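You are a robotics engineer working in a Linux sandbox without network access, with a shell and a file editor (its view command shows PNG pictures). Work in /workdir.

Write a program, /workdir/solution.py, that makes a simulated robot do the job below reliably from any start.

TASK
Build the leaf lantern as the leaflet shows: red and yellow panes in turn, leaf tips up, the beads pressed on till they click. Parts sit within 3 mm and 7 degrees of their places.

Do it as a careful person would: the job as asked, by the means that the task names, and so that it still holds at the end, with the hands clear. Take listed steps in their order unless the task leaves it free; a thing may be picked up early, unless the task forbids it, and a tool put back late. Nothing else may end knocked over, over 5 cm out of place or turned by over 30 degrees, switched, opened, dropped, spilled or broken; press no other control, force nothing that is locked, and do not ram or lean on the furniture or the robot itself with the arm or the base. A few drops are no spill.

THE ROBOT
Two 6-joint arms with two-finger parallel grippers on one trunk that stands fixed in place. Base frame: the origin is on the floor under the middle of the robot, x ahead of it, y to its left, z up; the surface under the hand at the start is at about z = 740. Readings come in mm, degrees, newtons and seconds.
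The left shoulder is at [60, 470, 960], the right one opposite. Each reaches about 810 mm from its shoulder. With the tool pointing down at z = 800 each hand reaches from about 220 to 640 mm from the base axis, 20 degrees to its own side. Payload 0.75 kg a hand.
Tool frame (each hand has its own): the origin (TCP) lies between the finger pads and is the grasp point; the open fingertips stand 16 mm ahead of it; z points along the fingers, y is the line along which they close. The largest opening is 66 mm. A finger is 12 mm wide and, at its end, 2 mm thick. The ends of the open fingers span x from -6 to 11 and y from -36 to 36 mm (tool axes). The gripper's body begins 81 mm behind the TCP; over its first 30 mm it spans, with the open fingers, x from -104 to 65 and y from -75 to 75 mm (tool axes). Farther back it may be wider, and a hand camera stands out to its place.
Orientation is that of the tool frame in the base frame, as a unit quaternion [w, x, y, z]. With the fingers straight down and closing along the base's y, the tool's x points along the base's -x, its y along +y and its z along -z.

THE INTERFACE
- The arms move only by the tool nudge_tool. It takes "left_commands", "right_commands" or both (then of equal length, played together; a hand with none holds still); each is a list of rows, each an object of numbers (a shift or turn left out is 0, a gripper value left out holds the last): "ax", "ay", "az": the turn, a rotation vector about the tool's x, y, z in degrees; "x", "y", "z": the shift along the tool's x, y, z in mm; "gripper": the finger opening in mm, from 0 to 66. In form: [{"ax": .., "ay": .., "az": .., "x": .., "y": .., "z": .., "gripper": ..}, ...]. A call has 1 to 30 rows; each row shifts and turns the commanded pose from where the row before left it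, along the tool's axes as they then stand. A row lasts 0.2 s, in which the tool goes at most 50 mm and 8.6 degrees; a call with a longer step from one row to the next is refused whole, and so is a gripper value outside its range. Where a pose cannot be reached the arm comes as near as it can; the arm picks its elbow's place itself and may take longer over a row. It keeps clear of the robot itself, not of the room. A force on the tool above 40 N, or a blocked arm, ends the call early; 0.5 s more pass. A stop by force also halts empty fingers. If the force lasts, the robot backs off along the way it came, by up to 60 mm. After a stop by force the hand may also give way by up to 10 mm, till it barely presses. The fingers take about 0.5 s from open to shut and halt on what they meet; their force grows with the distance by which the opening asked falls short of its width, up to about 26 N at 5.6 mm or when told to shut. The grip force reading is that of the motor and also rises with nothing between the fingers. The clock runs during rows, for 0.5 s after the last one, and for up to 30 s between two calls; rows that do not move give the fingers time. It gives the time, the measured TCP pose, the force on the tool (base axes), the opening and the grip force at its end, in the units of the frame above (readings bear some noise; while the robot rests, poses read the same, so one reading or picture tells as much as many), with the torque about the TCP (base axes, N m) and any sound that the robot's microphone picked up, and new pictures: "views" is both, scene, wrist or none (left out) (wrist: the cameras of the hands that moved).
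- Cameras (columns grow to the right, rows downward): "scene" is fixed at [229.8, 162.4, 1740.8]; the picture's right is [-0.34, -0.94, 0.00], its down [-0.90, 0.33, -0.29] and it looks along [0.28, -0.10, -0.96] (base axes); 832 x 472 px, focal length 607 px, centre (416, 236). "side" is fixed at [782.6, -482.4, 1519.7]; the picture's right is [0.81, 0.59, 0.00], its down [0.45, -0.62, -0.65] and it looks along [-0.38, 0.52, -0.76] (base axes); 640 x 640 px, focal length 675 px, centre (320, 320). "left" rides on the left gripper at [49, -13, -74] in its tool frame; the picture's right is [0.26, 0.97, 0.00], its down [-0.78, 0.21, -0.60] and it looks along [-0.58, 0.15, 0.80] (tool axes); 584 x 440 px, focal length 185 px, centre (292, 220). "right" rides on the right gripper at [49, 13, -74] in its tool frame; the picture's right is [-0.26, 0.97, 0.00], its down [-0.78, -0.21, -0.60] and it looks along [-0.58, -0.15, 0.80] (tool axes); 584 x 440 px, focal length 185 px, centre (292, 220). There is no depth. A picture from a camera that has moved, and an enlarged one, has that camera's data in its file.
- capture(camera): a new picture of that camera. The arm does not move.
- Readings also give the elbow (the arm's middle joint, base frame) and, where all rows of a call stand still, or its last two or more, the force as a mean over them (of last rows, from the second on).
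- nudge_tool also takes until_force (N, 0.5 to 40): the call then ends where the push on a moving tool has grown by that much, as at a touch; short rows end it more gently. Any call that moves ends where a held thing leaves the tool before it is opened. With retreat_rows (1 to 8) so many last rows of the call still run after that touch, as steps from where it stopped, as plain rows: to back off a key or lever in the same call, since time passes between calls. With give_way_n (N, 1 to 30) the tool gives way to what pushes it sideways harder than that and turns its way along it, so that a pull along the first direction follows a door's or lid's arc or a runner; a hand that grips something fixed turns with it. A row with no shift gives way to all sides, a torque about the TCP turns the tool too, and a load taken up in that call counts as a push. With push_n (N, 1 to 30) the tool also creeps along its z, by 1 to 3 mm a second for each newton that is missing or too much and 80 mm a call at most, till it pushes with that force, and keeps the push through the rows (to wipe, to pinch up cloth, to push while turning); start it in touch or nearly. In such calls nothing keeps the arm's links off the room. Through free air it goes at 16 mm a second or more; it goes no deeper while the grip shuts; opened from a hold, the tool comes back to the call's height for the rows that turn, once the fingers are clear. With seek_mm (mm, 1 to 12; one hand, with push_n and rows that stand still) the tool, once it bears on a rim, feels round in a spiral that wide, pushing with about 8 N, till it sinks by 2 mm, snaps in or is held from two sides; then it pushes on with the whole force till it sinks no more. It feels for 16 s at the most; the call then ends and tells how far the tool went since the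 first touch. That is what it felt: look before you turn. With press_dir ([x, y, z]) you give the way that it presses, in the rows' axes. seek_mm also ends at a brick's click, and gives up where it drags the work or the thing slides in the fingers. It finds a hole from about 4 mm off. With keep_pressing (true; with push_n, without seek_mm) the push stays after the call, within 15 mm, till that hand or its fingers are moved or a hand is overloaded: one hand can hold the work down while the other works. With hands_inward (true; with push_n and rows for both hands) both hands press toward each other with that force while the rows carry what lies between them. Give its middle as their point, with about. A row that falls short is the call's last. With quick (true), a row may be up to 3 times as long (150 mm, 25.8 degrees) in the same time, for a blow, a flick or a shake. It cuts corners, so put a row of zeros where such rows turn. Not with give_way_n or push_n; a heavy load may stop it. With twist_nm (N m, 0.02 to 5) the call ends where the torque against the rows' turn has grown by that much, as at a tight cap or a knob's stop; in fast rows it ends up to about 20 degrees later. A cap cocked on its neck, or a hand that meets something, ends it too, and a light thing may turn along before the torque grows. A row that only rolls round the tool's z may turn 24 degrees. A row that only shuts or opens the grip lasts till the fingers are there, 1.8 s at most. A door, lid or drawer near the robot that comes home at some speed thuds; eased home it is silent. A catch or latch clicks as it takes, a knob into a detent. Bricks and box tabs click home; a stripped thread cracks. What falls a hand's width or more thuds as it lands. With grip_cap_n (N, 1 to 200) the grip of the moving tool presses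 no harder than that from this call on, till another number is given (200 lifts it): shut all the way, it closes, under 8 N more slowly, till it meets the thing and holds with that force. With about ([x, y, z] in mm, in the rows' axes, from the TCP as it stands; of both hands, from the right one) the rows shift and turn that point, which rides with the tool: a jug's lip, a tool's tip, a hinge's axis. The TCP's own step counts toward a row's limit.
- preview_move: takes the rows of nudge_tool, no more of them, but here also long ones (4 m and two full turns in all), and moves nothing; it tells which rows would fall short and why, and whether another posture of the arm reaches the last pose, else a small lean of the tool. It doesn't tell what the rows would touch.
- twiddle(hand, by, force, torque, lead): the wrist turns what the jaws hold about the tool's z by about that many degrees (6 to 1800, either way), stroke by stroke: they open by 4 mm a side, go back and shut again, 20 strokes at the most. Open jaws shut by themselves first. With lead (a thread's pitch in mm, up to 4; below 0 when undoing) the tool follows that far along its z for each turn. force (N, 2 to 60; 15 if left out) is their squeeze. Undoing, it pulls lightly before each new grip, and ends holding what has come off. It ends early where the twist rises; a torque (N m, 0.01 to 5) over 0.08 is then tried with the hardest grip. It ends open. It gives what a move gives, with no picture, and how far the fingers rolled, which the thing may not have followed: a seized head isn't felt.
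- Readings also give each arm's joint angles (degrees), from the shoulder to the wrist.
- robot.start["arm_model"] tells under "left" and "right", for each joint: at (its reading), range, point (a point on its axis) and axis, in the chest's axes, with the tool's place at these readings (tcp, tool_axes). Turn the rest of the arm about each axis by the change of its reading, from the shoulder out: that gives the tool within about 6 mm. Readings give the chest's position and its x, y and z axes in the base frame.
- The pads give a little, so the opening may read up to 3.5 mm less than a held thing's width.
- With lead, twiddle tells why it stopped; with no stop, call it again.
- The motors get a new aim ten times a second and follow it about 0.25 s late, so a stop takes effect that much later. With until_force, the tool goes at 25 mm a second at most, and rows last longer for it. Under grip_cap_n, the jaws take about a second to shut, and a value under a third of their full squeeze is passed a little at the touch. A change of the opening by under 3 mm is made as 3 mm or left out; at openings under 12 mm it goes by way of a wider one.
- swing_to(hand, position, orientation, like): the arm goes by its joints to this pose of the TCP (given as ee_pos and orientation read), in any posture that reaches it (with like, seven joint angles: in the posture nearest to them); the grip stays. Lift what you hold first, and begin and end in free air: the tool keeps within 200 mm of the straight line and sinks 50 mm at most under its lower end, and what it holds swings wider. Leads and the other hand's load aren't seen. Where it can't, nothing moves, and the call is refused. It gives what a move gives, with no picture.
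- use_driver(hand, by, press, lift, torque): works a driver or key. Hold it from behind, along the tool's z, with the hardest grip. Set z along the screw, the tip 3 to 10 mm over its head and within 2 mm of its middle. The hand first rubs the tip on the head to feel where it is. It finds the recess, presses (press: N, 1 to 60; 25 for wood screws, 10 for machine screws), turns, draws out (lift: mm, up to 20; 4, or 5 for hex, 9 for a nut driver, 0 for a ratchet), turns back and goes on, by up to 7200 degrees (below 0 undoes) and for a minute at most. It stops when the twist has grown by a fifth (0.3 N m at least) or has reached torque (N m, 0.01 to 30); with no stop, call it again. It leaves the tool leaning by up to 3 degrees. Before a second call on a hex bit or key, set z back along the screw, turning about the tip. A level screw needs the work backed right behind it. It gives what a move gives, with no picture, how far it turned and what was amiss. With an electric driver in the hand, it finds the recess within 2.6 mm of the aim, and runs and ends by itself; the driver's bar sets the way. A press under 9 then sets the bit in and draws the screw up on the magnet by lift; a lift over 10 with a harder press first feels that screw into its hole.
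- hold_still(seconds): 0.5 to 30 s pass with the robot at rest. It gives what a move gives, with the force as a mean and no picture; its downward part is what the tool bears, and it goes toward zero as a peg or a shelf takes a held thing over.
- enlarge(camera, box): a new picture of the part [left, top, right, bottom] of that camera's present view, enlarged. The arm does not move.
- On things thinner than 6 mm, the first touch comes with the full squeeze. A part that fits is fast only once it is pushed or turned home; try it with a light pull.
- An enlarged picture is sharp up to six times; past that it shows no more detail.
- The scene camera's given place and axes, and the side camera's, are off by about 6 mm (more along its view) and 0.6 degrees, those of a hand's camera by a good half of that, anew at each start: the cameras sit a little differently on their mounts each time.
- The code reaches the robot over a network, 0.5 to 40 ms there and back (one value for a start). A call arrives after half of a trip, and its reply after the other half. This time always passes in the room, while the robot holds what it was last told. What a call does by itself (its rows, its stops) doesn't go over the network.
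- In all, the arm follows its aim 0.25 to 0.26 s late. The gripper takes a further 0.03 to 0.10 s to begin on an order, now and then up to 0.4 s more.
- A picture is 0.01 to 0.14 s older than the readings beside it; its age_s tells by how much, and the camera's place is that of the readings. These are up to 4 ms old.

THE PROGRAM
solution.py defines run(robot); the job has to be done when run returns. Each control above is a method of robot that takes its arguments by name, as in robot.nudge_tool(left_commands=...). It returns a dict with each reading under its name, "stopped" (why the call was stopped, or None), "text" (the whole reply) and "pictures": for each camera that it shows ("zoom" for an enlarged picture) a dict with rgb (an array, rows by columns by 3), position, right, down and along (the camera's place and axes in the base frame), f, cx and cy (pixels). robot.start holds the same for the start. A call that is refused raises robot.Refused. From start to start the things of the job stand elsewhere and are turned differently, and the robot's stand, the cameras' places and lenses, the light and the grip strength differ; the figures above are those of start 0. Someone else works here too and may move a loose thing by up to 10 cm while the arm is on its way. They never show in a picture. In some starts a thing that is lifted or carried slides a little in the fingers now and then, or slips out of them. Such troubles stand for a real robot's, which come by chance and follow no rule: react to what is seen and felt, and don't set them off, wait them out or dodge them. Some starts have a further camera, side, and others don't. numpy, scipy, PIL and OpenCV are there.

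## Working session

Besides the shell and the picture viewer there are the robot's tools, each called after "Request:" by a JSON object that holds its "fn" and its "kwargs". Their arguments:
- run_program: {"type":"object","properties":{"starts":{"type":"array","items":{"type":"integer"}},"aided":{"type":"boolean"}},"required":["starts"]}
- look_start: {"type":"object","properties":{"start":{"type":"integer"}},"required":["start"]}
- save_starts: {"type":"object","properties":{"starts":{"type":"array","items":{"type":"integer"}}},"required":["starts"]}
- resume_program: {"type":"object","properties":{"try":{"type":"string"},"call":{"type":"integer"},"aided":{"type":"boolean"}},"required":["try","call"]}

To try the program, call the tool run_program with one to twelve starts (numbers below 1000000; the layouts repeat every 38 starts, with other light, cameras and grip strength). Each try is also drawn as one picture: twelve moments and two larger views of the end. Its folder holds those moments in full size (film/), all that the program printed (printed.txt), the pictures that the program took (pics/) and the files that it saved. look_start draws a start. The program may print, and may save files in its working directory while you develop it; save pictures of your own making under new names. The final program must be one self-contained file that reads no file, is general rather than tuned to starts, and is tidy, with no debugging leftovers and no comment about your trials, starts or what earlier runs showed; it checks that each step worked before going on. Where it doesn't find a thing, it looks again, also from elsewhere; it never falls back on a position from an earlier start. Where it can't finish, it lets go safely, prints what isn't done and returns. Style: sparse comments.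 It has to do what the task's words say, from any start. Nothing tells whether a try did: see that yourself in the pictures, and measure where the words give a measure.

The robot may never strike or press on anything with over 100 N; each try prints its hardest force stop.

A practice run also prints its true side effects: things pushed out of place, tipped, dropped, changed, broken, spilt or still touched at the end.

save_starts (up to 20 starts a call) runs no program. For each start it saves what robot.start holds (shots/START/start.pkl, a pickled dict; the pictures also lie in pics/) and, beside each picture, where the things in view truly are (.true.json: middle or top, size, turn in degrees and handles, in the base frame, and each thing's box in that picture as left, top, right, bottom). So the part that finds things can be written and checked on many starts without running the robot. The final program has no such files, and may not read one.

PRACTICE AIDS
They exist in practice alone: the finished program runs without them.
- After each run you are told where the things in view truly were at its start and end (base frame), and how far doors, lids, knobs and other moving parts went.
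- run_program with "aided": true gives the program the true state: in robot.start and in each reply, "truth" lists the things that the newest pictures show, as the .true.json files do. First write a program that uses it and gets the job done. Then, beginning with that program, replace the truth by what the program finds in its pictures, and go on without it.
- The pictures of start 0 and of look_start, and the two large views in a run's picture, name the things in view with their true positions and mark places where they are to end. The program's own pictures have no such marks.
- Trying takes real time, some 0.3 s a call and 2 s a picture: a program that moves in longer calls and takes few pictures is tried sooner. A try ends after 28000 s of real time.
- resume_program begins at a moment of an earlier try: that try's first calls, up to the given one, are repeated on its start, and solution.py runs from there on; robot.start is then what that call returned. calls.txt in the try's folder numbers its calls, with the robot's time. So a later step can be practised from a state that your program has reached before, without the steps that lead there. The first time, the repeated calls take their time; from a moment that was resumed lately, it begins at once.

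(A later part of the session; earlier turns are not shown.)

```bash
cd /workdir; ls runs | tail -20; wc -l src/*.py; for s in 52 56 76; do echo == $s; grep -E '^(tea|post|pane|roof|bead|click) |TROUBLE|!!|Stopped|search|examine|press|SHORT|SLID' runs/028_start$s/log.txt | cut -c1-220 | tail -70; done
```

```text
025_start49
025_start51
025_start53
026_start38
026_start40
026_start43
026_start44
026_start49
026_start50
026_start51
026_start53
027_start38
028_start39
028_start41
028_start52
028_start55
028_start56
028_start57
028_start76
028_start78
    92 src/a_geom.py
   202 src/b_view.py
   467 src/c_arm.py
   222 src/d_shapes.py
   138 src/e_sight.py
   149 src/f_bench.py
   224 src/g_plan.py
    84 src/h_moves.py
   619 src/i_job.py
    15 src/z_main.py
  2212 total
== 52
  press 19 5 [ -6.87 -10.12   0.08] 1.5 27.4 False 3
  press 19 0 [-6.25 -9.62  0.48] -4.5 18.8 False 3
  press 19 -3 [-3.36 -5.52  0.78] 1.5 17.9 False 3
  press 19 0 [-4.74 -7.46  0.53] -2.9 21.0 False 3
click right ((0, 0, 15.8), 0, 30)
  press 3 0 [0.29 0.47 1.72] 1.0 9.2 False 3
  press 6 0 [-0.28 -1.08  1.19] -0.4 10.6 False 3
  press 9 0 [-1.62 -1.43  0.86] -0.9 13.3 False 3
  press 12 0 [-1.62 -2.51  0.74] 3.4 16.2 False 3
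  press 15 0 [-2.96 -3.49  0.82] 3.8 19.1 False 3
  press 19 0 [-3.82 -5.68  0.39] 2.3 24.7 False 3
  press 19 2.5 [-5.29 -7.02  0.26] 2.5 26.2 False 3
  press 19 5 [ -7.17 -10.    -0.11] 1.5 28.2 False 3
  press 19 5 [ -7.29 -10.31  -0.01] 0.5 26.3 False 3
  press 19 0 [-5.96 -8.    0.54] 0.8 20.0 False 3
  press 19 -3 [-5.11 -6.47  0.68] -1.5 18.3 False 3
  press 19 0 [-5.66 -7.47  0.55] -3.1 20.7 False 3
click left ((0, 0, 15.8), 0, 30)
  press 3 0 [ 0.15 -0.94  2.32] 0.2 7.1 False 3
  press 6 0 [-1.44  0.55  1.28] 0.4 9.3 False 3
  press 9 0 [-1.67  1.01  1.05] 2.0 13.4 False 3
  press 12 0 [-3.31  1.46  1.28] -0.2 15.6 False 3
  press 15 0 [-3.44  2.34  1.28] 4.0 19.2 False 3
  press 19 0 [-5.68  4.79  1.13] 6.8 24.7 False 3
  press 19 2.5 [-8.09  6.2   1.15] 3.3 26.0 False 3
  press 19 5 [-10.07   7.84   0.8 ] 2.0 27.5 False 3
  press 19 5 [-10.61   8.41   0.75] -1.0 25.5 False 3
  press 19 0 [-8.83  6.79  1.11] -3.7 19.9 False 3
  press 19 -3 [-5.18  4.1   0.84] -0.8 18.0 False 3
  press 19 0 [-5.47  4.03  0.62] 4.3 23.9 False 3
click right ((0, 0, 15.8), 0, 42)
  press 3 0 [-0.18  0.21  2.64] 2.7 7.0 False 3
  press 6 0 [-0.65  0.22  2.83] 1.4 8.4 False 3
  press 9 0 [-1.5  -0.48  1.68] 3.2 13.4 False 3
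  press 12 0 [-2.18 -1.59  1.68] 0.2 15.2 False 3
  press 15 0 [-3.33 -2.34  1.35] 2.3 18.6 False 3
  press 19 0 [-3.95 -3.72  1.25] 3.4 22.7 False 3
  press 19 2.5 [-4.91 -6.74  1.13] 1.6 24.6 False 3
  press 19 5 [-5.21 -8.28  1.01] 0.4 25.1 False 3
  press 19 5 [-5.36 -8.35  0.99] -1.2 23.8 False 3
  press 19 0 [-5.66 -5.53  1.09] -2.2 18.3 False 3
  press 19 -3 [-4.55 -2.8   1.24] -3.1 17.2 False 3
  press 19 0 [-4.27 -2.59  1.11] 1.7 20.5 False 3
click left ((0, 0, 15.8), 0, 15)
  press 3 0 [-0.49 -0.24  1.93] -0.1 3.4 False 3
  press 6 0 [-0.79  0.18  1.74] 4.6 6.3 False 3
  press 9 0 [-1.48  1.29  1.31] 4.8 8.1 False 3
  press 12 0 [-2.42  2.76  0.8 ] -2.5 9.0 False 3
  press 15 0 [-2.3   2.77  0.7 ] -0.2 12.6 False 3
  press 19 0 [-3.1   3.45  0.48] -0.9 14.9 False 3
  press 19 2.5 [-5.24  5.41  0.78] 6.7 18.1 False 3
  press 19 5 [-7.53  7.59  0.55] 6.4 18.9 False 3
  press 19 5 [-7.74  7.7   0.54] 4.5 18.6 False 3
  press 19 0 [-4.93  4.78  0.68] -0.7 13.9 False 3
  press 19 -3 [-1.64  2.1   0.51] 1.6 15.2 False 3
  press 19 0 [-2.65  3.11  0.51] 3.3 17.4 False 3
click right ((0, 0, 15.8), 0, 30)
  press 3 0 [-0.61 -2.18  1.39] 0.8 6.4 False 3
  press 6 0 [-1.44 -2.9   0.46] 5.2 11.6 False 3
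  press 9 0 [-2.29 -4.32  0.33] 1.4 13.0 False 3
  press 12 0 [-2.87 -4.94  0.22] 5.6 16.0 False 3
  press 15 0 [-4.12 -6.59  0.07] 0.0 19.0 False 3
  press 19 0 [-5.07 -8.09  0.05] 4.4 24.0 False 3
  press 19 2.5 [-5.71 -9.36 -0.36] 4.7 25.2 False 3
  press 19 5 [ -7.83 -11.64  -0.32] 2.9 27.3 False 3
  press 19 5 [ -8.53 -12.33  -0.53] 5.2 27.1 False 3
  press 19 0 [ -7.68 -11.23  -0.29] -0.4 19.4 False 3
  press 19 -3 [-6.15 -8.85 -0.08] -2.5 18.2 False 3
  press 19 0 [-6.33 -9.62 -0.18] -2.2 22.8 False 3
Stopped: a bead could not be pressed home.
== 56
  press 19 2.5 [-7.06  6.71  1.36] 6.5 23.8 False 5
  press 19 5 [-10.58   7.67   1.23] 6.8 24.7 False 5
  press 19 5 [-10.79   7.89   1.2 ] 4.4 24.0 False 5
  press 19 0 [-8.5   6.76  1.2 ] -1.7 17.5 False 5
  press 19 -3 [-3.6   3.87  1.16] 1.6 17.1 False 5
  press 19 0 [-4.96  5.64  1.13] 0.9 21.9 False 5
click left ((0, 0, 15.8), 0, 0)
  press 3 0 [0.64 1.68 0.22] -3.2 0.8 False 5
  press 6 0 [1.35 1.01 0.34] 2.4 9.6 False 5
  press 9 0 [0.88 1.56 0.4 ] -0.9 10.3 False 5
  press 12 0 [0.56 1.92 0.34] -1.7 11.7 False 5
  press 15 0 [1.17 2.11 0.22] 5.2 18.6 False 5
  press 19 0 [0.54 2.63 0.41] 6.1 21.6 False 5
click left ((0, 0, 15.8), 0, 30)
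  press 3 0 [0.74 1.03 1.93] -1.0 5.4 False 5
  press 6 0 [0.11 1.97 1.91] 3.1 10.4 False 5
  press 9 0 [-0.22  2.31  1.81] 4.3 13.6 False 5
  press 12 0 [-0.87  3.56  2.01] 4.1 16.4 False 5
  press 15 0 [-2.53  4.33  1.81] 3.7 18.5 False 5
  press 19 0 [-2.7   5.05  1.84] 6.8 23.6 False 5
  press 19 2.5 [-3.15  7.64  1.98] 11.4 24.1 False 5
  press 19 5 [-4.03  9.33  2.08] 12.9 25.2 False 5
  press 19 5 [-4.17  9.71  2.06] 11.9 23.8 False 5
  press 19 0 [-3.1   9.09  1.97] 6.9 19.4 False 5
  press 19 -3 [-2.42  7.76  1.73] -0.5 18.5 False 5
  press 19 0 [-2.98  6.91  1.87] 7.4 24.1 False 5
click left ((0, 0, 15.8), 0, 0)
  press 3 0 [-0.48  2.36  0.04] 1.3 1.6 False 5
  press 6 0 [-0.53  2.55  0.03] 0.8 5.7 False 5
  press 9 0 [-1.    2.9   0.12] 4.3 8.5 False 5
  press 12 0 [-1.52  3.39  0.13] 1.6 10.0 False 5
  press 15 0 [-1.52  3.4   0.13] 0.1 11.9 False 5
  press 19 0 [-1.44  3.39  0.14] -2.3 15.8 False 5
click left ((0, 0, 15.8), 0, 30)
  press 3 0 [-0.53  1.5   1.48] 0.2 6.8 False 5
  press 6 0 [-0.86  2.26  1.44] -0.4 10.3 False 5
  press 9 0 [-2.09  3.04  1.5 ] 0.1 13.0 False 5
  press 12 0 [-3.02  3.9   1.42] 8.1 17.2 False 5
  press 15 0 [-3.6   4.51  1.69] 7.3 18.4 False 5
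  press 19 0 [-4.21  5.24  1.55] 7.7 22.6 False 5
  press 19 2.5 [-5.27  5.99  1.63] 15.7 22.6 False 5
  press 19 5 [-12.61  14.24 -14.86] 2.2 19.5 False 5
click right ((0, 0, 15.8), 0, 30)
  press 3 0 [-1.93 -1.47  1.93] -5.0 1.5 False 5
  press 6 0 [-3.09 -2.47  2.17] -5.4 1.5 False 5
  press 9 0 [-2.99 -2.56  1.7 ] 8.9 12.1 False 5
  press 12 0 [-3.91 -3.85  1.56] 6.6 13.2 False 5
  press 15 0 [-5.15 -4.91  1.71] 3.5 14.8 False 5
  press 19 0 [-5.01 -6.21  1.61] 7.1 18.9 False 5
  press 19 2.5 [-11.37 -12.58 -14.89] 4.9 15.5 False 5
  TROUBLE the bead is not home
bead 5 from [517.61  24.84 127.89] 2.5 [('take', 'l', ((0, 0, 7.9), 0, 30), 0), ('fit', 'l', ((0, 0, 7.9), 0, 30), 0)]
bead 5 from [522.73  24.68 148.19] 1.2 [('fit', 'l', ((0, 0, 7.9), 0, 30), 1)]
  TROUBLE the base is not where it was
  search base ['base']
  search base ['base']
  search base ['base']
  search base ['base']
  search base ['base']
  search base ['base']
  search base ['base']
  search base ['base']
  !! None heard: thud
  search base ['base']
  search base ['base']
  search base ['base']
  search base ['base']
  search base ['base']
Stopped: a base was not found.
  !! stopped in row 18 (left hand): the held thing left the tool; the commanded pose is now the measured one heard: pop | stopped in row 18 (left hand): the held thing left the tool; the commanded pose is now the measure
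== 76
tea light 0 from [376.61 167.29   0.  ] 1.3 [('take', 'l', ((0, 0, 13), 0, 15), 0), ('fit', 'l', ((0, 0, 13), 0, 15), 0)]
tea light 0 from [377.2  167.23  16.96] 0.9 [('fit', 'l', ((0, 0, 13), 0, 15), 1)]
post 5 from [530.32 380.61   1.  ] 1.9 [('take', 'l', ((0, 0, 85), 30, 30), 0), ('fit', 'l', ((0, 0, 85), 30, 30), 0)]
post 5 from [530.31 380.93  19.33] 1.0 [('fit', 'l', ((0, 0, 85), 30, 30), 1)]
post 4 from [610.46 380.61   1.  ] 1.6 [('take', 'l', ((0, 0, 85), 90, 30), 0), ('fit', 'l', ((0, 0, 85), 90, 30), 0)]
post 4 from [612.68 380.15  21.64] 0.9 [('fit', 'l', ((0, 0, 85), 90, 30), 1)]
post 0 from [610.3  270.36   1.  ] 1.3 [('take', 'l', ((0, 0, 85), 90, 15), 0), ('fit', 'l', ((0, 0, 85), 90, 15), 0)]
post 0 from [607.56 273.36  20.6 ] 0.9 [('fit', 'l', ((0, 0, 85), 90, 15), 1)]
post 3 from [610.29 325.32   1.  ] 0.5 [('take', 'l', ((0, 0, 85), 30, 15), 0), ('fit', 'l', ((0, 0, 85), 30, 15), 0)]
post 3 from [611.6  324.16  21.47] 0.4 [('fit', 'l', ((0, 0, 85), 30, 15), 1)]
post 1 from [530.08 325.14   1.  ] 0.3 [('take', 'l', ((0, 0, 85), 30, 0), 0), ('fit', 'l', ((0, 0, 85), 30, 0), 0)]
post 1 from [531.72 324.32  18.89] 0.3 [('fit', 'l', ((0, 0, 85), 30, 0), 1)]
post 2 from [530.16 270.15   1.  ] 0.2 [('take', 'l', ((0, 0, 85), 90, 0), 0), ('fit', 'l', ((0, 0, 85), 90, 0), 0)]
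post 2 from [530.36 269.42  19.2 ] 0.1 [('fit', 'l', ((0, 0, 85), 90, 0), 1)]
pane 4 from [ 500.28 -214.93    0.02] 22.5 [('take', 'r', ((0, 13, 78), 90, 52), 0), ('fit', 'r', ((0, 13, 78), 90, 52), 0)]
pane 4 from [ 498.25 -215.54   19.26] 4.5 [('fit', 'r', ((0, 13, 78), 90, 52), 1)]
pane 2 from [ 500.11 -129.75    0.03] 16.7 [('take', 'r', ((0, 0, 76), 90, 52), 0), ('fit', 'r', ((0, 0, 76), 90, 52), 0)]
pane 2 from [ 500.16 -131.18   18.91] 4.6 [('fit', 'r', ((0, 0, 76), 90, 52), 1)]
pane 0 from [500.02 -44.76   0.03] 10.6 [('take', 'r', ((0, -16, 40), 90, 62), 0), ('offer', 'r', ((0, -16, 40), 90, 62), 0), ('take', 'l', ((0, 0, 76), 90, 30), 0), ('fit', 'l', ((0, 0, 76), 90, 30), 0)]
pane 0 from [497.6  -46.81  18.18] 8.4 [('offer', 'r', ((0, -16, 40), 90, 62), 1), ('take', 'l', ((0, 0, 76), 90, 30), 0), ('fit', 'l', ((0, 0, 76), 90, 30), 0)]
pane 0 from [325.04 -17.33 203.52] 2.3 [('fit', 'l', ((0, 0, 76), 90, 30), 1)]
pane 5 from [ 605.01 -129.86    0.03] 37.0 [('take', 'r', ((0, 0, 22), 0, 52), 0), ('offer', 'r', ((0, 0, 22), 0, 52), 0), ('take', 'l', ((0, 0, 77), 0, 42), 0), ('fit', 'l', ((0, 0, 77), 0, 42), 0)]
pane 5 from [ 603.15 -130.1    21.79] 12.3 [('offer', 'r', ((0, 0, 22), 0, 52), 1), ('take', 'l', ((0, 0, 77), 0, 42), 0), ('fit', 'l', ((0, 0, 77), 0, 42), 0)]
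pane 5 from [326.49 -21.48 214.96] 4.9 [('fit', 'l', ((0, 0, 77), 0, 42), 1)]
pane 1 from [ 605.34 -214.96    0.03] 22.9 [('take', 'r', ((0, -14, 74), 90, 62), 0), ('fit', 'r', ((0, -14, 74), 90, 62), 0)]
pane 1 from [ 605.37 -215.71   23.37] 6.0 [('fit', 'r', ((0, -14, 74), 90, 62), 1)]
pane 3 from [605.69 -44.75   0.02] 11.0 [('take', 'r', ((0, 0, 77), 0, 42), 1), ('fit', 'r', ((0, 0, 77), 0, 42), 1)]
pane 3 from [605.84 -44.4   26.11] 5.4 [('fit', 'r', ((0, 0, 77), 0, 42), 1)]
roof 0 from [382.4  318.19   0.  ] 0.9 [('take', 'l', ((0, 0, 26.5), 45, 15), 0), ('fit', 'l', ((0, 0, 26.5), 45, 15), 0)]
roof 0 from [382.56 317.65  15.46] 0.4 [('fit', 'l', ((0, 0, 26.5), 45, 15), 1)]
bead 5 from [ 341.06 -176.98   -0.  ] 5.6 [('take', 'l', ((0, 0, 7.9), 0, 45), 0), ('fit', 'l', ((0, 0, 7.9), 0, 45), 0)]
  examine [ 341.3  -176.77    7.9 ] 0 0.69 0.49
bead 5 from [ 341.3  -176.77    0.  ] 5.6 [('take', 'l', ((0, 0, 7.9), 0, 45), 0), ('fit', 'l', ((0, 0, 7.9), 0, 45), 0)]
bead 5 from [ 341.87 -176.93   14.51] 2.8 [('fit', 'l', ((0, 0, 7.9), 0, 45), 1)]
  press 3 0 [ 1.16 -0.12  3.03] -2.2 4.0 False 0
  press 6 0 [ 0.35 -0.93  1.68] 3.7 7.4 False 0
  press 9 0 [-0.56 -0.99  0.19] 6.4 9.3 False 0
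  press 12 0 [-0.92 -0.76  0.1 ] 0.1 13.1 False 0
  press 15 0 [-0.89 -0.68  0.08] -0.4 13.2 False 0
  press 19 0 [-0.48 -1.16 -0.31] 8.8 18.0 False 0
click left ((0, 0, 15.8), 0, 30)
  TROUBLE the base is not where it was
  search base ['base']
  search base ['base']
  search base ['base']
  search base ['base']
  search base ['base']
  search base ['base']
  search base ['base']
  search base ['base']
  search base ['base']
  search base ['base']
  search base ['base']
  search base ['base']
  search base ['base']
Stopped: a base was not found.
```

```bash
cd /workdir; cat src/i_job.py
```

```text
# ---------------------------------------------------------------- the job

POST_FOOT = BASE_TOP - TENON
SLOTS = {
    LIGHT: [shift(z=BASE_TOP - RECESS)],
    POST: [S @ upright((0, 0, POST_FOOT), 180) for S in SPOKES],
    PANE: [turn(EZ, 30 + 60 * k) @ shift(PIN_RING * math.cos(30 * RAD), 0, BASE_TOP) for k in range(6)],
    ROOF: [shift(z=POST_FOOT + POST_TOP)],
    BEAD: [S @ shift(z=POST_FOOT + POST_TOP + ROOF_THICK) for S in SPOKES],
}
KIT = [(BASE, 1, None), (POST, 6, None), (ROOF, 1, None), (LIGHT, 1, None), (PANE, 3, "red"), (PANE, 3, "yellow"),
       (BEAD, 6, None)]
FIRST_LOOKS = [(330, 130, 175, -20, 0), (330, 130, 170, -95, 0), (350, 150, 170, 50, 0), (440, 50, 175, -25, 25),
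               (290, 270, 170, 0, -20), (450, 240, 175, -10, 15)]
PRESSES = [(force, 0) for force in (3, 6, 9, 12, 15, 19)]
SWAYS = [(19, pull) for pull in (2.5, 5, 7.5, 10, 5, 0, -3, 0)]
NEAR, FAR = (70, 100, 140, 190), (130, 160, 200, 250)


def corners(things):
    return np.concatenate([apply(t.T, t.kind.points) for t in things])


def apart(kind, A, B):
    """How far the corners of a thing lie apart in two poses."""
    return np.linalg.norm(apply(A, kind.points) - apply(like(kind, B, A), kind.points), axis=1).max()


def like(kind, T, goal):
    """Of the poses that look like T, the nearest to the goal."""
    poses = T @ (turns(6) if kind is BASE else HANDLING[kind].turns)
    return max(poses, key=lambda pose: np.trace(pose[:3, :3].T @ goal[:3, :3]))


def face_on(normal):
    return lambda sight: 6 * (1 - abs(sight @ normal))


class Job:
    def __init__(self, robot):
        self.ears = Ears()
        self.arms = left, right = Arm(robot, "left", self.ears), Arm(robot, "right", self.ears)
        left.other, right.other = right, left
        self.bench = self.base = self.lost = self.slot = None
        self.failures, self.costs, self.colours = collections.Counter(), {}, None

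    # ------------------------------------------------------------ moving

    def obstacles(self, arm):
        return Obstacles(self.bench.fixed + self.bench.solids(arm.thing) + arm.other.solids())

    def moved(self, arm, done):
        """After a move: is all well with the arm and what it holds?"""
        if arm.thing:
            arm.thing.T = arm.pose @ arm.hold
            if arm.width < arm.held_width - min(4, arm.held_width / 2):
                thing, arm.thing = arm.thing, None
                raise Lost(thing, "slipped out of the fingers")
        if not done:
            raise Trouble("the %s arm was stopped" % arm.side)

    def line(self, arm, T, **options):
        self.moved(arm, arm.line(T, **options))

    def settle(self, arm, T, tip=(0, 0, 0), tol=(0.6, 1.5, 0.8)):
        off = arm.settle(T, tip, tol)
        self.moved(arm, True)
        return off

    def travel(self, arm, T, opening=None, parking=False):
        if not (parking or arm.other.parked or arm.other.thing):
            self.park(arm.other)
        obstacles, width = self.obstacles(arm), arm.width if opening is None else opening
        A, B = way_out(arm, arm.pose, obstacles, arm.width, width), way_out(arm, T, obstacles, width, arm.width)
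        path = way_between(arm, A, B, obstacles, (arm.width, width))
        arm.parked = False
        if np.abs(gap(arm.pose, A)).max() > 1:
            self.line(arm, A)
        self.moved(arm, arm.follow(path, grip=opening, pause=1))
        if B is not T:
            self.line(arm, T, pause=1)

    def park(self, arm):
        sign = 1 if arm.side == "left" else -1
        T = pointing((280, sign * 440, 270), -sign * 20)
        if self.bench:
            self.travel(arm, T, None if arm.thing else 66, parking=True)
        else:
            arm.follow(arm.curved(arm.q, arm.reachable(T)))
        arm.parked = True

    def go_see(self, pts, distances, dislike, busy=()):
        """Bring a free hand to where its camera shows these points, and tell which; None if none gets there."""
        free = [arm for arm in self.arms if not arm.thing]
        busy = list(busy) + [s for arm in self.arms if arm.thing for s in arm.solids()]
        found = vantage(free, Obstacles(self.bench.fixed + self.bench.solids() + busy), pts, distances, dislike)
        if found:
            self.travel(*found, 66)
            return found[0]

    # ------------------------------------------------------------ finding things

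    def look(self, arm, *closer):
        """A picture, and enlarged ones of these sets of points."""
        view = arm.capture()
        return [view] + [zoom for pts in closer if (zoom := arm.enlarge(view, pts))]

    def survey(self):
        """Calibrate both arms on the mat's grid, and find the kit."""
        views = []
        for arm in self.arms:
            arm.rest()
        for arm, sign in zip(self.arms, (1, -1)):
            self.park(arm.other)
            if arm.other.locks:
                arm.cal.x[12:18] = arm.other.cal.x[12:18]
            for x, y, z, yaw, tilt in FIRST_LOOKS:
                arm.follow(arm.curved(arm.q, arm.reachable(pointing((x, sign * y, z), sign * yaw, tilt))), pause=1)
                views.append(arm.capture())
            arm.parked = False
            if arm.locks < 3:
                raise Trouble("the mat's grid was not found")
        views = [v for v in views if v.locked]
        for attempt in range(4):
            self.bench = Bench(views, self.arms[0].trunk())
            self.bench.fixed.append((Solid(block((0, 900), (-900, 900), (0, 135))), np.eye(4)))
            views += self.sweep(self.bench.spread((0.04, 0.25, 0.5, 0.75, 0.92) if attempt else (0.04, 0.85)), views)
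            self.bench = Bench(views, self.arms[0].trunk())
            missing = [kind.name for kind in self.find_missing(views) if kind is not BEAD]
            if not missing:
                self.bench.add_holders()
                return
        raise Trouble("not all of the kit was found: " + ", ".join(missing))

    def sweep(self, points, before):
        """A picture of each of these places, from a new side."""
        views = []
        for point in points:
            seen = [unit(w.T[:3, 3] - point) for w in before + views if w.shows(w.project(point))]
            if arm := self.go_see(point + ring(9), FAR, unlike(seen, 65)):
                views += self.look(arm)
        return views

    def find_missing(self, views):
        """Look in the views for what the kit lacks, and tell which kinds it still lacks."""
        bench, lacking = self.bench, []
        for kind, count, colour in KIT:
            wanted = count - len(bench.all(kind, colour))
            if wanted and len(bench.find(views, kind, wanted, colour)) < wanted:
                lacking.append(kind)
        for base in bench.all(BASE):
            if self.base not in (None, base):
                self.put_lantern(like(BASE, base.T, self.base.T))
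                bench.things[bench.things.index(base)] = self.base
            self.base = self.base or base
        return lacking

    def search(self, kind, near=None):
        """Look for missing things of a kind: first round where one was, then all over the bench."""
        for arm in self.arms:
            if arm.thing and not arm.parked:
                self.park(arm)
        rounds = [self.bench.spread(shares) for shares in ((0.04, 0.25), (0.5, 0.75, 0.92), (0, 0.2, 0.4), (0.6, 0.8, 1))]
        if near is not None:
            rounds.insert(0, (*near[:2], 20) + ring(35, 0, 3))
        views = []
        for points in rounds:
            views += self.sweep(points, views)
            lacking = self.find_missing(views)
            P('  search', kind.name, [k.name for k in lacking]); TR(self.arms[0].robot)  # dev
            if kind not in lacking:
                break
        SHOW('search', views, self.bench.all(kind)[-1:] or [self.base], [])  # dev

    def examine(self, bead):
        """See from close by how a bead lies."""
        views, sights, share = [], [], 0
        for n in range(4):
            arm = self.go_see(bead.middle + ring(6), NEAR, unlike(sights, 48))
            if not arm:
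                break
            views.append(self.look(arm, bead.middle + block((-17, 17), (-17, 17), (-14, 14)))[-1])
            sights.append(unit(views[-1].T[:3, 3] - bead.middle))
            if n:
                share, clarity = self.bench.pose_bead(bead, views)
                P('  examine', bead.middle, round(lean(bead.T)), round(share, 2), round(clarity, 2))  # dev
                SHOW('examine', views, [bead], self.bench.solids(bead))  # dev
                if share < 0.3 or clarity > 0.15:
                    break
        if share < 0.3:
            raise Lost(bead, "is not where it was")
        bead.sure = True

    def locate(self, arm, thing):
        """Look again at a thing that is about to be taken."""
        views, before = self.look(arm, corners([thing])), thing.T
        tilt, yaw = {PANE: (1.5, 1), POST: (0.7, 0.1)}.get(thing.kind, (0.7, 4))
        if arm.other.thing is thing:
            found = self.bench.refit(thing, views, (2, 2, 2), (2, 2, 2), arm.other.solids())
        else:
            found = self.bench.refit(thing, views, (1.2, 1.2, 0.2), (tilt, tilt, yaw))
            if found.share < (0.4 if thing.kind in (PANE, BEAD) else 0.6):
                wide = self.bench.refit(thing, views, (7, 7, 0.2), (tilt, tilt, 3 * yaw))
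                found = wide if wide.share > found.share + 0.1 else found
        P('  locate', thing.kind.name, gap(before, found.T) / DEG, round(found.share, 2), found.count, views[0].locked)  # dev
        SHOW('locate', views, [Thing(thing.kind, found.T)], self.bench.solids(thing))  # dev
        if found.count > 20 and found.share < 0.28:
            raise Trouble("the offered part was not seen") if arm.other.thing is thing else Lost(thing, "is not where it was")
        thing.T = found.T
        if apart(thing.kind, before, found.T) > 9:
            raise Trouble("the %s has moved" % thing.kind.name)

    def feel_hold(self, arm, views):
        """Measure how the thing lies in the fingers."""
        thing, tool = arm.thing, arm.pose
        thing.T, pad = tool @ arm.hold, tool @ shift(2, 0, 8)
        blockers = self.bench.solids(thing)
        fall = np.r_[EZ - tool[2, 1] * tool[:3, 1], 0, 0, 0]
        found = fit([thing], views, blockers, pad, doubt((1.2, 0.5, 1.2), (0.7, 2, 1), tool))
        wide = fit([thing], views, blockers, pad, doubt((2.5, 0.5, 2.5), (1, 10, 2), tool) + 20 * np.outer(fall, fall))
        if wide.share > max(found.share + 0.06, 0.4) and wide.count > found.count / 2:
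            found = wide
        P('  hold', thing.kind.name, gap(inv(tool) @ pad, inv(tool) @ found.T) / DEG, round(found.share, 2), round(wide.share, 2), found.count, len(views))  # dev
        thing.T = found.T @ inv(pad) @ thing.T
        SHOW('hold', views, [thing], blockers)  # dev
        arm.hold = inv(tool) @ thing.T

    def lantern(self):
        return [t for t in self.bench.things if t is not self.base and t.slot is not None] + [self.base]

    def put_lantern(self, T):
        move = T @ inv(self.base.T)
        for part in self.lantern():
            part.T = T if part is self.base else move @ part.T

    def feel_lantern(self, views):
        """Measure where the base and the parts on it are."""
        parts, before = self.lantern(), self.base.T
        blockers = self.bench.solids(*parts)
        found = fit(parts, views, blockers, before, doubt((0.6, 0.6, 0.15), (0.03, 0.03, 0.5)))
        if found.share < 0.5:
            wide = fit(parts, views, blockers, before, doubt((6, 6, 0.15), (0.03, 0.03, 5)))
            found = wide if wide.share > found.share + 0.1 else found
        P('  lantern', gap(before, found.T) / DEG, round(found.share, 2), found.count, views[0].locked)  # dev
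        if found.count > 40:
            if found.share < 0.2:
                SHOW('nolantern', views, parts, blockers)  # dev
                raise Lost(self.base, "is not where it was")
            self.put_lantern(upright((*found.T[:2, 3], before[2, 3]), heading(found.T)))
        SHOW('lantern', views, parts, blockers)  # dev

    def watch(self, arm, pts, but=None):
        """A close picture of these points at the lantern, its camera's place set right by the lantern itself."""
        view = self.look(arm, pts)[-1]
        view.mask(arm.other.solids())
        parts = [part for part in self.lantern() if part is not but]
        found = fit(parts, [view], self.bench.solids(*parts), self.base.T, doubt((2.5, 2.5, 1.5), (0.05, 0.05, 0.5)))
        P('  watch', gap(self.base.T, found.T) / DEG, round(found.share, 2), found.count)  # dev
        view.T = self.base.T @ inv(found.T) @ view.T
        return [view] if found.share > 0.3 else []

    # ------------------------------------------------------------ handling

    def take(self, thing, arm, grasp, pose):
        thing.T = like(thing.kind, thing.T, pose)
        giver = arm.other if arm.other.thing is thing else None
        self.travel(arm, thing.T @ grasp.pose @ shift(z=-STAND_OFF), grasp.opening)
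        self.locate(arm, thing)
        self.line(arm, thing.T @ grasp.pose @ shift(z=-20), step=12)
        self.settle(arm, thing.T @ grasp.pose @ shift(z=-20), tol=(1.2, 2, 1.5))
        self.locate(arm, thing)
        self.line(arm, thing.T @ grasp.pose, step=8)
        off = self.settle(arm, thing.T @ grasp.pose, tol=(0.8, 1, 1))
        seen = gap(inv(grasp.pose), inv(arm.pose) @ thing.T)
        width = arm.grip(0)
        P('  grip', arm.side, width, round(off, 2), seen / DEG)  # dev
        if not grasp.width - min(4, grasp.width * 0.7) < width < grasp.width + 2:
            self.let_go(arm, grasp)
            thing.sure = thing.kind is not BEAD
            raise Trouble("the fingers missed the " + thing.kind.name)
        arm.thing, arm.grasp, arm.held_width = thing, grasp, width
        arm.hold = turn(EY, seen[4] / RAD) @ inv(grasp.pose)
        at = apply(inv(thing.T), apply(arm.pose, (2, 0, 8)))
        arm.hold = shift(*((2, 0, 8) - apply(arm.hold, at)) * (1, 0, 1)) @ arm.hold
        if giver:
            self.let_go(giver, giver.grasp)
            self.park(giver)
        else:
            self.draw(arm, raised(arm.pose, HANDLING[thing.kind].lift + thing.sunk))
        self.feel_hold(arm, self.look(arm, corners([thing])))

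    def draw(self, arm, T):
        """Rise to T by short stages, so that a thing which binds in its seat takes nothing along."""
        start, stalls = arm.pose, 0
        while (left := T[2, 3] - arm.pose[2, 3]) > 3:
            self.line(arm, raised(T, min(7 + 3 * stalls - left, 3 + 2 * stalls)), step=8, free=False)
            stalls += T[2, 3] - arm.pose[2, 3] > left - 1
            P('  draw', gap(T, arm.pose) / DEG, stalls)  # dev
            if stalls > 3:
                self.line(arm, start, step=8, free=False)
                self.let_go(arm, arm.grasp)
                raise Trouble("a part binds in its seat")
        arm.thing.sunk = 0.0

    def let_go(self, arm, grasp):
< truncated lines 308-335 >
...ndling = thing.kind, HANDLING[thing.kind]
        place, foot = inv(self.base.T) @ pose, kind.points[kind.points[:, 2] < 1]

        def tool(height, aside=(0, 0)):
            return shift(*aside, height) @ self.base.T @ place @ inv(arm.hold)

        def measure():
            low = apply(thing.T, kind.points[kind.points[:, 2] < 25])
            views = self.look(arm, np.r_[low, low - (0, 0, 15)])
            if kind is not ROOF:
                self.feel_lantern(views)
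            elif watcher:
                self.feel_lantern(self.look(watcher, corners(self.lantern())))
            if kind is PANE and watcher:
                views += self.watch(watcher, np.r_[corners([thing]), apply(pose, block((-10, 10), (-42, 42), (40, 108)))])
            self.feel_hold(arm, views)
            TR(arm.robot)  # dev

        error = lambda: gap(self.base.T @ place, arm.pose @ arm.hold) / DEG  # dev
        self.travel(arm, tool(handling.clear + 5))
        watcher = self.post_watcher(arm, pose)
        measure()
        self.settle(arm, tool(handling.clear), arm.hold[:3, 3], (1, 2, 1))
        probe, aside = min(handling.entry, 8), np.zeros(2)
        enough = 5 if kind is BEAD else probe / 2 - 0.5
        self.ears.clicked = False
        for attempt in range(8):
            self.line(arm, tool(handling.entry + 4, aside), step=6)
            measure()
            off = self.settle(arm, tool(handling.entry + 3, aside), arm.hold[:3, 3], (0.45, 1.2, 0.7))
            P('  hover', error(), round(off, 2))  # dev
            self.line(arm, tool(handling.entry - probe, aside), step=4, free=False, pause=1)
            P('  probe', error(), arm.force)  # dev
            measure()
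            P('  seen', error())  # dev
            miss = apply(thing.T, foot) - apply(self.base.T @ place, foot)
            entered = miss[:, 2].max() < handling.entry - enough and np.linalg.norm(miss[:, :2].mean(0)) < 3.5
            if entered or self.ears.clicked:
                seat = seating(arm, arm.held(3), kind, self.base.T @ place, Obstacles(self.bench.fixed + self.bench.solids(thing)))
                break
            aside = ring(0.5 + attempt * 0.12, 0, 1, 137 * attempt)[0, :2] * (attempt > 0)
        else:
            seat = None
        if not seat:
            thing.sunk = probe
            self.draw(arm, tool(handling.clear))
            raise Trouble("the %s does not go in" % kind.name)
        self.line(arm, tool(seat[1] - 1), step=10, free=False)
        if kind is BEAD and not seat[1]:
            self.press(arm, tool(0), apply(arm.hold, kind.middle), PRESSES)
        P('  home', error(), arm.force, seat[1])  # dev
        thing.T, thing.slot = self.base.T @ place, self.slot
        self.let_go(arm, grasp)
        thing.fast = kind is not BEAD or self.ears.clicked
        if kind is not BEAD:
            self.check(thing, self.watch(watcher or arm, np.r_[corners([thing]), corners([thing]) + (0, 0, 15)], thing), seat[1])

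    def press(self, arm, home, tip, forces):
        """Bear on a bead with these forces, down and toward the shoulder, till it clicks."""
        q, point, toward = arm.q, apply(home, tip), inward(arm, home)
        for down, pull in forces:
            off = apply(arm.pose, tip) - point
            if self.ears.clicked or off[2] < -5:
                break
            if off @ toward > 8 and pull > 5:
                continue
            if not arm.press(q, point, toward * pull - EZ * down):
                break
            P('  press', down, pull, apply(arm.pose, tip) - point, round(arm.force @ -toward, 1), round(arm.force[2], 1), self.ears.clicked, self.ears.beads_on)  # dev

    def click(self, bead):
        """Press a bead home with the tips of the shut fingers."""
        obstacles = Obstacles(self.bench.fixed + self.bench.solids(bead))
        ways = [(found[0] + 3 * poke.cost + arm.parked + self.failures["click", arm, poke.name], arm, poke, found[1])
                for arm in self.arms for poke in POKES if (found := taking(arm, poke, BEAD, bead.T, obstacles, 20))]
        if not ways or self.failures["click"] > 5:
            raise Defeat("a bead could not be pressed home")
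        _, arm, poke, pose = min(ways, key=lambda way: way[0])
        self.failures.update(["click", ("click", arm, poke.name)])
        place, tip = inv(self.base.T) @ pose @ poke.pose, apply(inv(poke.pose), (0, 0, BEAD_HIGH))
        P('click', arm.side, poke.name)  # dev
        self.travel(arm, raised(self.base.T @ place, 20), 0)
        self.feel_lantern(self.look(arm, corners([bead]) - (0, 0, 8)))
        home = self.base.T @ place
        self.line(arm, raised(home, 7), step=6)
        off = self.settle(arm, raised(home, 5), tip, (0.6, 1.5, 2))
        P('  over', round(off, 2), apply(arm.pose, tip) - apply(home, tip))  # dev
        self.line(arm, raised(home, 1), step=4, free=False)
        self.press(arm, home, tip, PRESSES + SWAYS * (poke.cost > 0 or not bead.fast))
        SHOW('pressed', self.look(arm, corners([bead])), [bead], []); TR(arm.robot)  # dev
        self.line(arm, raised(home, 20), step=6, free=False, pause=1)
        bead.fast |= self.ears.clicked
        if not self.ears.clicked:
            self.check(bead, self.watch(arm, corners([bead]) - (0, 0, 8), bead), 0)

    def check(self, part, views, drop):
        """See that a part which was let go sits in its place."""
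        kind, sights = part.kind, []
        for more in (True, True, False):
            there = self.bench.refit(part, views, (0.7, 0.7, 0.5), (0.7, 0.7, 1))
            found = self.bench.refit(part, views, (2.5, 2.5, 2.5 + drop / 2), (3, 3, 3))
            astray = found.share > there.share + 0.08 and apart(kind, part.T, found.T) > 3
            P('  check', gap(part.T, found.T) / DEG, round(there.share, 2), round(found.share, 2), there.count); TR(self.arms[0].robot)  # dev
            if views: SHOW('check', views, [Thing(kind, found.T)], self.bench.solids(part))  # dev
            if there.count > 15 and there.share > 0.4 and not astray:
                return
            pts = apply(part.T, kind.middle + 0.5 * (kind.points - kind.middle))
            if more and (arm := self.go_see(pts, FAR, unlike(sights, 35))):
                views = views + self.watch(arm, corners([part]), part)
                sights.append(unit(arm.pose[:3, 3] - part.middle))
        if there.count > 15 and max(there.share, found.share) < 0.25:
            part.slot = None
            raise Lost(part, "is not in its place")
        if astray:
            part.sunk = max(0, part.T[2, 3] + HANDLING[kind].entry - found.T[2, 3])
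            part.T, part.slot = found.T, None
            raise Trouble("the %s is not home" % kind.name)

    # ------------------------------------------------------------ the steps of the leaflet

    def open_slots(self, kind):
        return sorted(set(range(len(SLOTS[kind]))) - {part.slot for part in self.bench.all(kind) if part.fast})

    def next_slot(self, kind):
        """The open slot that would suffer most from being left to the last, unless its best pane is still hemmed in."""
        def cost(k, others):
            obstacles = Obstacles(self.bench.fixed + self.bench.solids() + [
                s for j in others if j != k for s in Thing(kind, self.base.T @ SLOTS[kind][j]).solids])
            best = 99
            for grasp in sorted(HANDLING[kind].grasps, key=lambda g: g.cost):
                for arm in self.arms if grasp.cost < best else ():
                    best = min(best, (fitting(arm, grasp, kind, self.base.T @ SLOTS[kind][k], obstacles) or [99])[0])
            return best

        @functools.cache
        def regret(k):
            loose = self.loose(kind, k)
            found = loose and self.plan(loose, kind, k)
            return found[2] - self.match(loose, [j for j in slots if j % 2 == k % 2]) if found else 99

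        slots = self.open_slots(kind)
        if len(slots) == 1:
            return slots[0]
        order = sorted(slots, key=lambda k: 0.99 * cost(k, ()) - cost(k, slots))
        for k in order:
            if kind is not PANE or regret(k) < 4:
                return k
        return min(order, key=regret)

    def loose(self, kind, slot):
        things = [t for t in self.bench.all(kind, self.colours[slot] if kind is PANE else None) if t.slot is None]
        return [t for t in things if t.sunk] or things

    def match(self, panes, slots):
        """The least cost of bringing these panes to these slots."""
        return min((sum(self.costs.get(pair, 10) for pair in zip(order, slots)) for order in itertools.permutations(panes)))

    def lay_out(self):
        """Reckon what each pane would cost in each slot, and choose which slots are to be the red ones."""
        panes, bench = self.bench.all(PANE), copy.copy(self.bench)
        for pane, k in itertools.product(panes, range(6)):
            bench.things = [t for t in self.bench.things if t is pane or t not in panes]
            found = best_route(bench, self.arms, {pane: 0}, self.base.T @ SLOTS[PANE][k], collections.Counter())
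            self.costs[pane, k] = found[2] if found else 80
        reds, yellows = self.bench.all(PANE, "red"), self.bench.all(PANE, "yellow")
        first = min((0, 1), key=lambda k: self.match(reds, range(k, 6, 2)) + self.match(yellows, range(1 - k, 6, 2)))
        self.colours = ["red" if k % 2 == first else "yellow" for k in range(6)]

    def plan(self, loose, kind, slot):
        others = [k for k in self.open_slots(PANE) if k != slot and k % 2 == slot % 2]
        things = {thing: self.match([t for t in loose if t is not thing], others) if kind is PANE else 0 for thing in loose}
        return best_route(self.bench, self.arms, things, self.base.T @ SLOTS[kind][slot], self.failures)

    def advance(self, kind):
        """Plan from the present state, and take the plan's first step."""
        if self.lost:
            thing, self.lost = self.lost, None
            self.search(thing.kind, thing.middle)
        for part in self.bench.all(kind):
            if part.slot == self.slot and self.bench.all(BASE):
                return self.click(part)
        loose = self.loose(kind, self.slot)
        if not loose or not self.bench.all(BASE):
            self.failures["search"] += 1
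            if self.failures["search"] > 2:
                raise Defeat("a %s was not found" % (BASE if loose else kind).name)
            return self.search(BASE if loose else kind)
        found = self.plan(loose, kind, self.slot)
        if not found:
            for arm in self.arms:
                if arm.thing:
                    return self.put_down(arm)
            raise Defeat("the hands have no way to fit a " + kind.name)
        thing, steps, cost = found
        P(kind.name, self.slot, 'from', thing.T[:3, 3], round(cost, 1), [(s.verb, s.arm.side[0], s.grasp.name, s.grasp.slack) for s in steps])  # dev
        if not thing.sure:
            return self.examine(thing)
        for step in steps[:2 if steps[0].verb == "offer" else 1]:
            try:
                getattr(self, step.verb)(thing, *step[1:])
            except Lost:
                raise
            except Trouble:
                self.failures[step.verb, step.arm, step.grasp.name] += 1
                raise

    def attempt(self, step, *arguments):
        """Take a step, and tell what went wrong in it."""
        try:
            step(*arguments)
        except Trouble as trouble:
            P('  TROUBLE', trouble); TR(self.arms[0].robot)  # dev
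            if isinstance(trouble, Lost) and trouble.thing in self.bench.things:
                self.lost = trouble.thing
                self.bench.things.remove(self.lost)
            checkpoint(self.arms[0].robot, self, 'trouble')  # dev
            return str(trouble)

    def fill(self, kind):
        """Fit all parts of a kind, going on from whatever happens."""
        while self.open_slots(kind):
            self.failures.clear()
            self.slot, last = self.next_slot(kind), "too many steps"
            for _ in range(30):
                last = self.attempt(self.advance, kind) or last
                if self.slot not in self.open_slots(kind):
                    break
            else:
                raise Defeat(last)
            checkpoint(self.arms[0].robot, self, '%s %d' % (kind.name, self.slot))  # dev

    def build(self):
        self.fill(LIGHT)
        self.fill(POST)
        self.lay_out()
        self.fill(PANE)
        self.fill(ROOF)
        self.ears.beads_on = 0
        if len(self.bench.all(BEAD)) < 6:
            self.search(BEAD)
        self.fill(BEAD)
        for n in range(18):
            if self.ears.beads_on >= 6:
                return
            self.failures.clear()
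            self.ears.clicked = False
            self.attempt(self.click, self.bench.all(BEAD)[n % 6])
            self.fill(BEAD)
        raise Defeat("a bead came loose and could not be pressed home")

    def put_down(self, arm):
        """Set what the arm holds back in its place or on a free part of the mat, upright if that can be done."""
        thing, grasp = arm.thing, arm.held(2)
        obstacles, spots = Obstacles(self.bench.fixed + self.bench.solids(thing)), list(rests(self.bench, self.arms, thing))
        for T in [thing.origin] + spots * (thing.kind not in (POST, PANE)):
            if found := taking(arm, grasp, thing.kind, T, obstacles, 15):
                return self.rest(thing, arm, grasp, found[1])
        pts, ways = np.r_[arm.hand.cloud(grasp.opening).pts, apply(arm.hold, thing.kind.points)], []
        for spot, yaw, tilt in itertools.product({(*T[:2, 3], 0) for T in spots}, ALL_ROUND, range(-60, 61, 15)):
            tool = pointing(spot, yaw, tilt)
            tool = raised(tool, 2 - apply(tool, pts)[:, 2].min())
            if arm.reachable(tool) is not None and room(arm, raised(tool, 5), obstacles, grasp.opening) > 4:
                ways.append((apply(tool @ arm.hold, thing.kind.middle)[2], tool))
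        if not ways:
            raise Defeat("there is no free place for the " + thing.kind.name)
        tool = min(ways, key=lambda way: way[0])[1]
        self.travel(arm, raised(tool, 15))
        self.line(arm, tool, step=4, free=False)
        self.let_go(arm, grasp)
        raise Lost(thing, "was laid aside")

    def finish(self):
        """Empty both hands and take them clear of the work."""
        for arm in sorted(self.arms, key=lambda arm: not arm.thing) * 2:
            try:
                if arm.thing:
                    self.put_down(arm)
                if not arm.parked:
                    self.park(arm)
            except (Trouble, Defeat) as trouble:
                print("While clearing the hands, %s." % trouble)

    def undone(self):
        counts = {kind: len(self.open_slots(kind) if self.bench else SLOTS[kind]) for kind in SLOTS}
        return ", ".join("%d x %s" % (count, kind.name) for kind, count in counts.items() if count)
```

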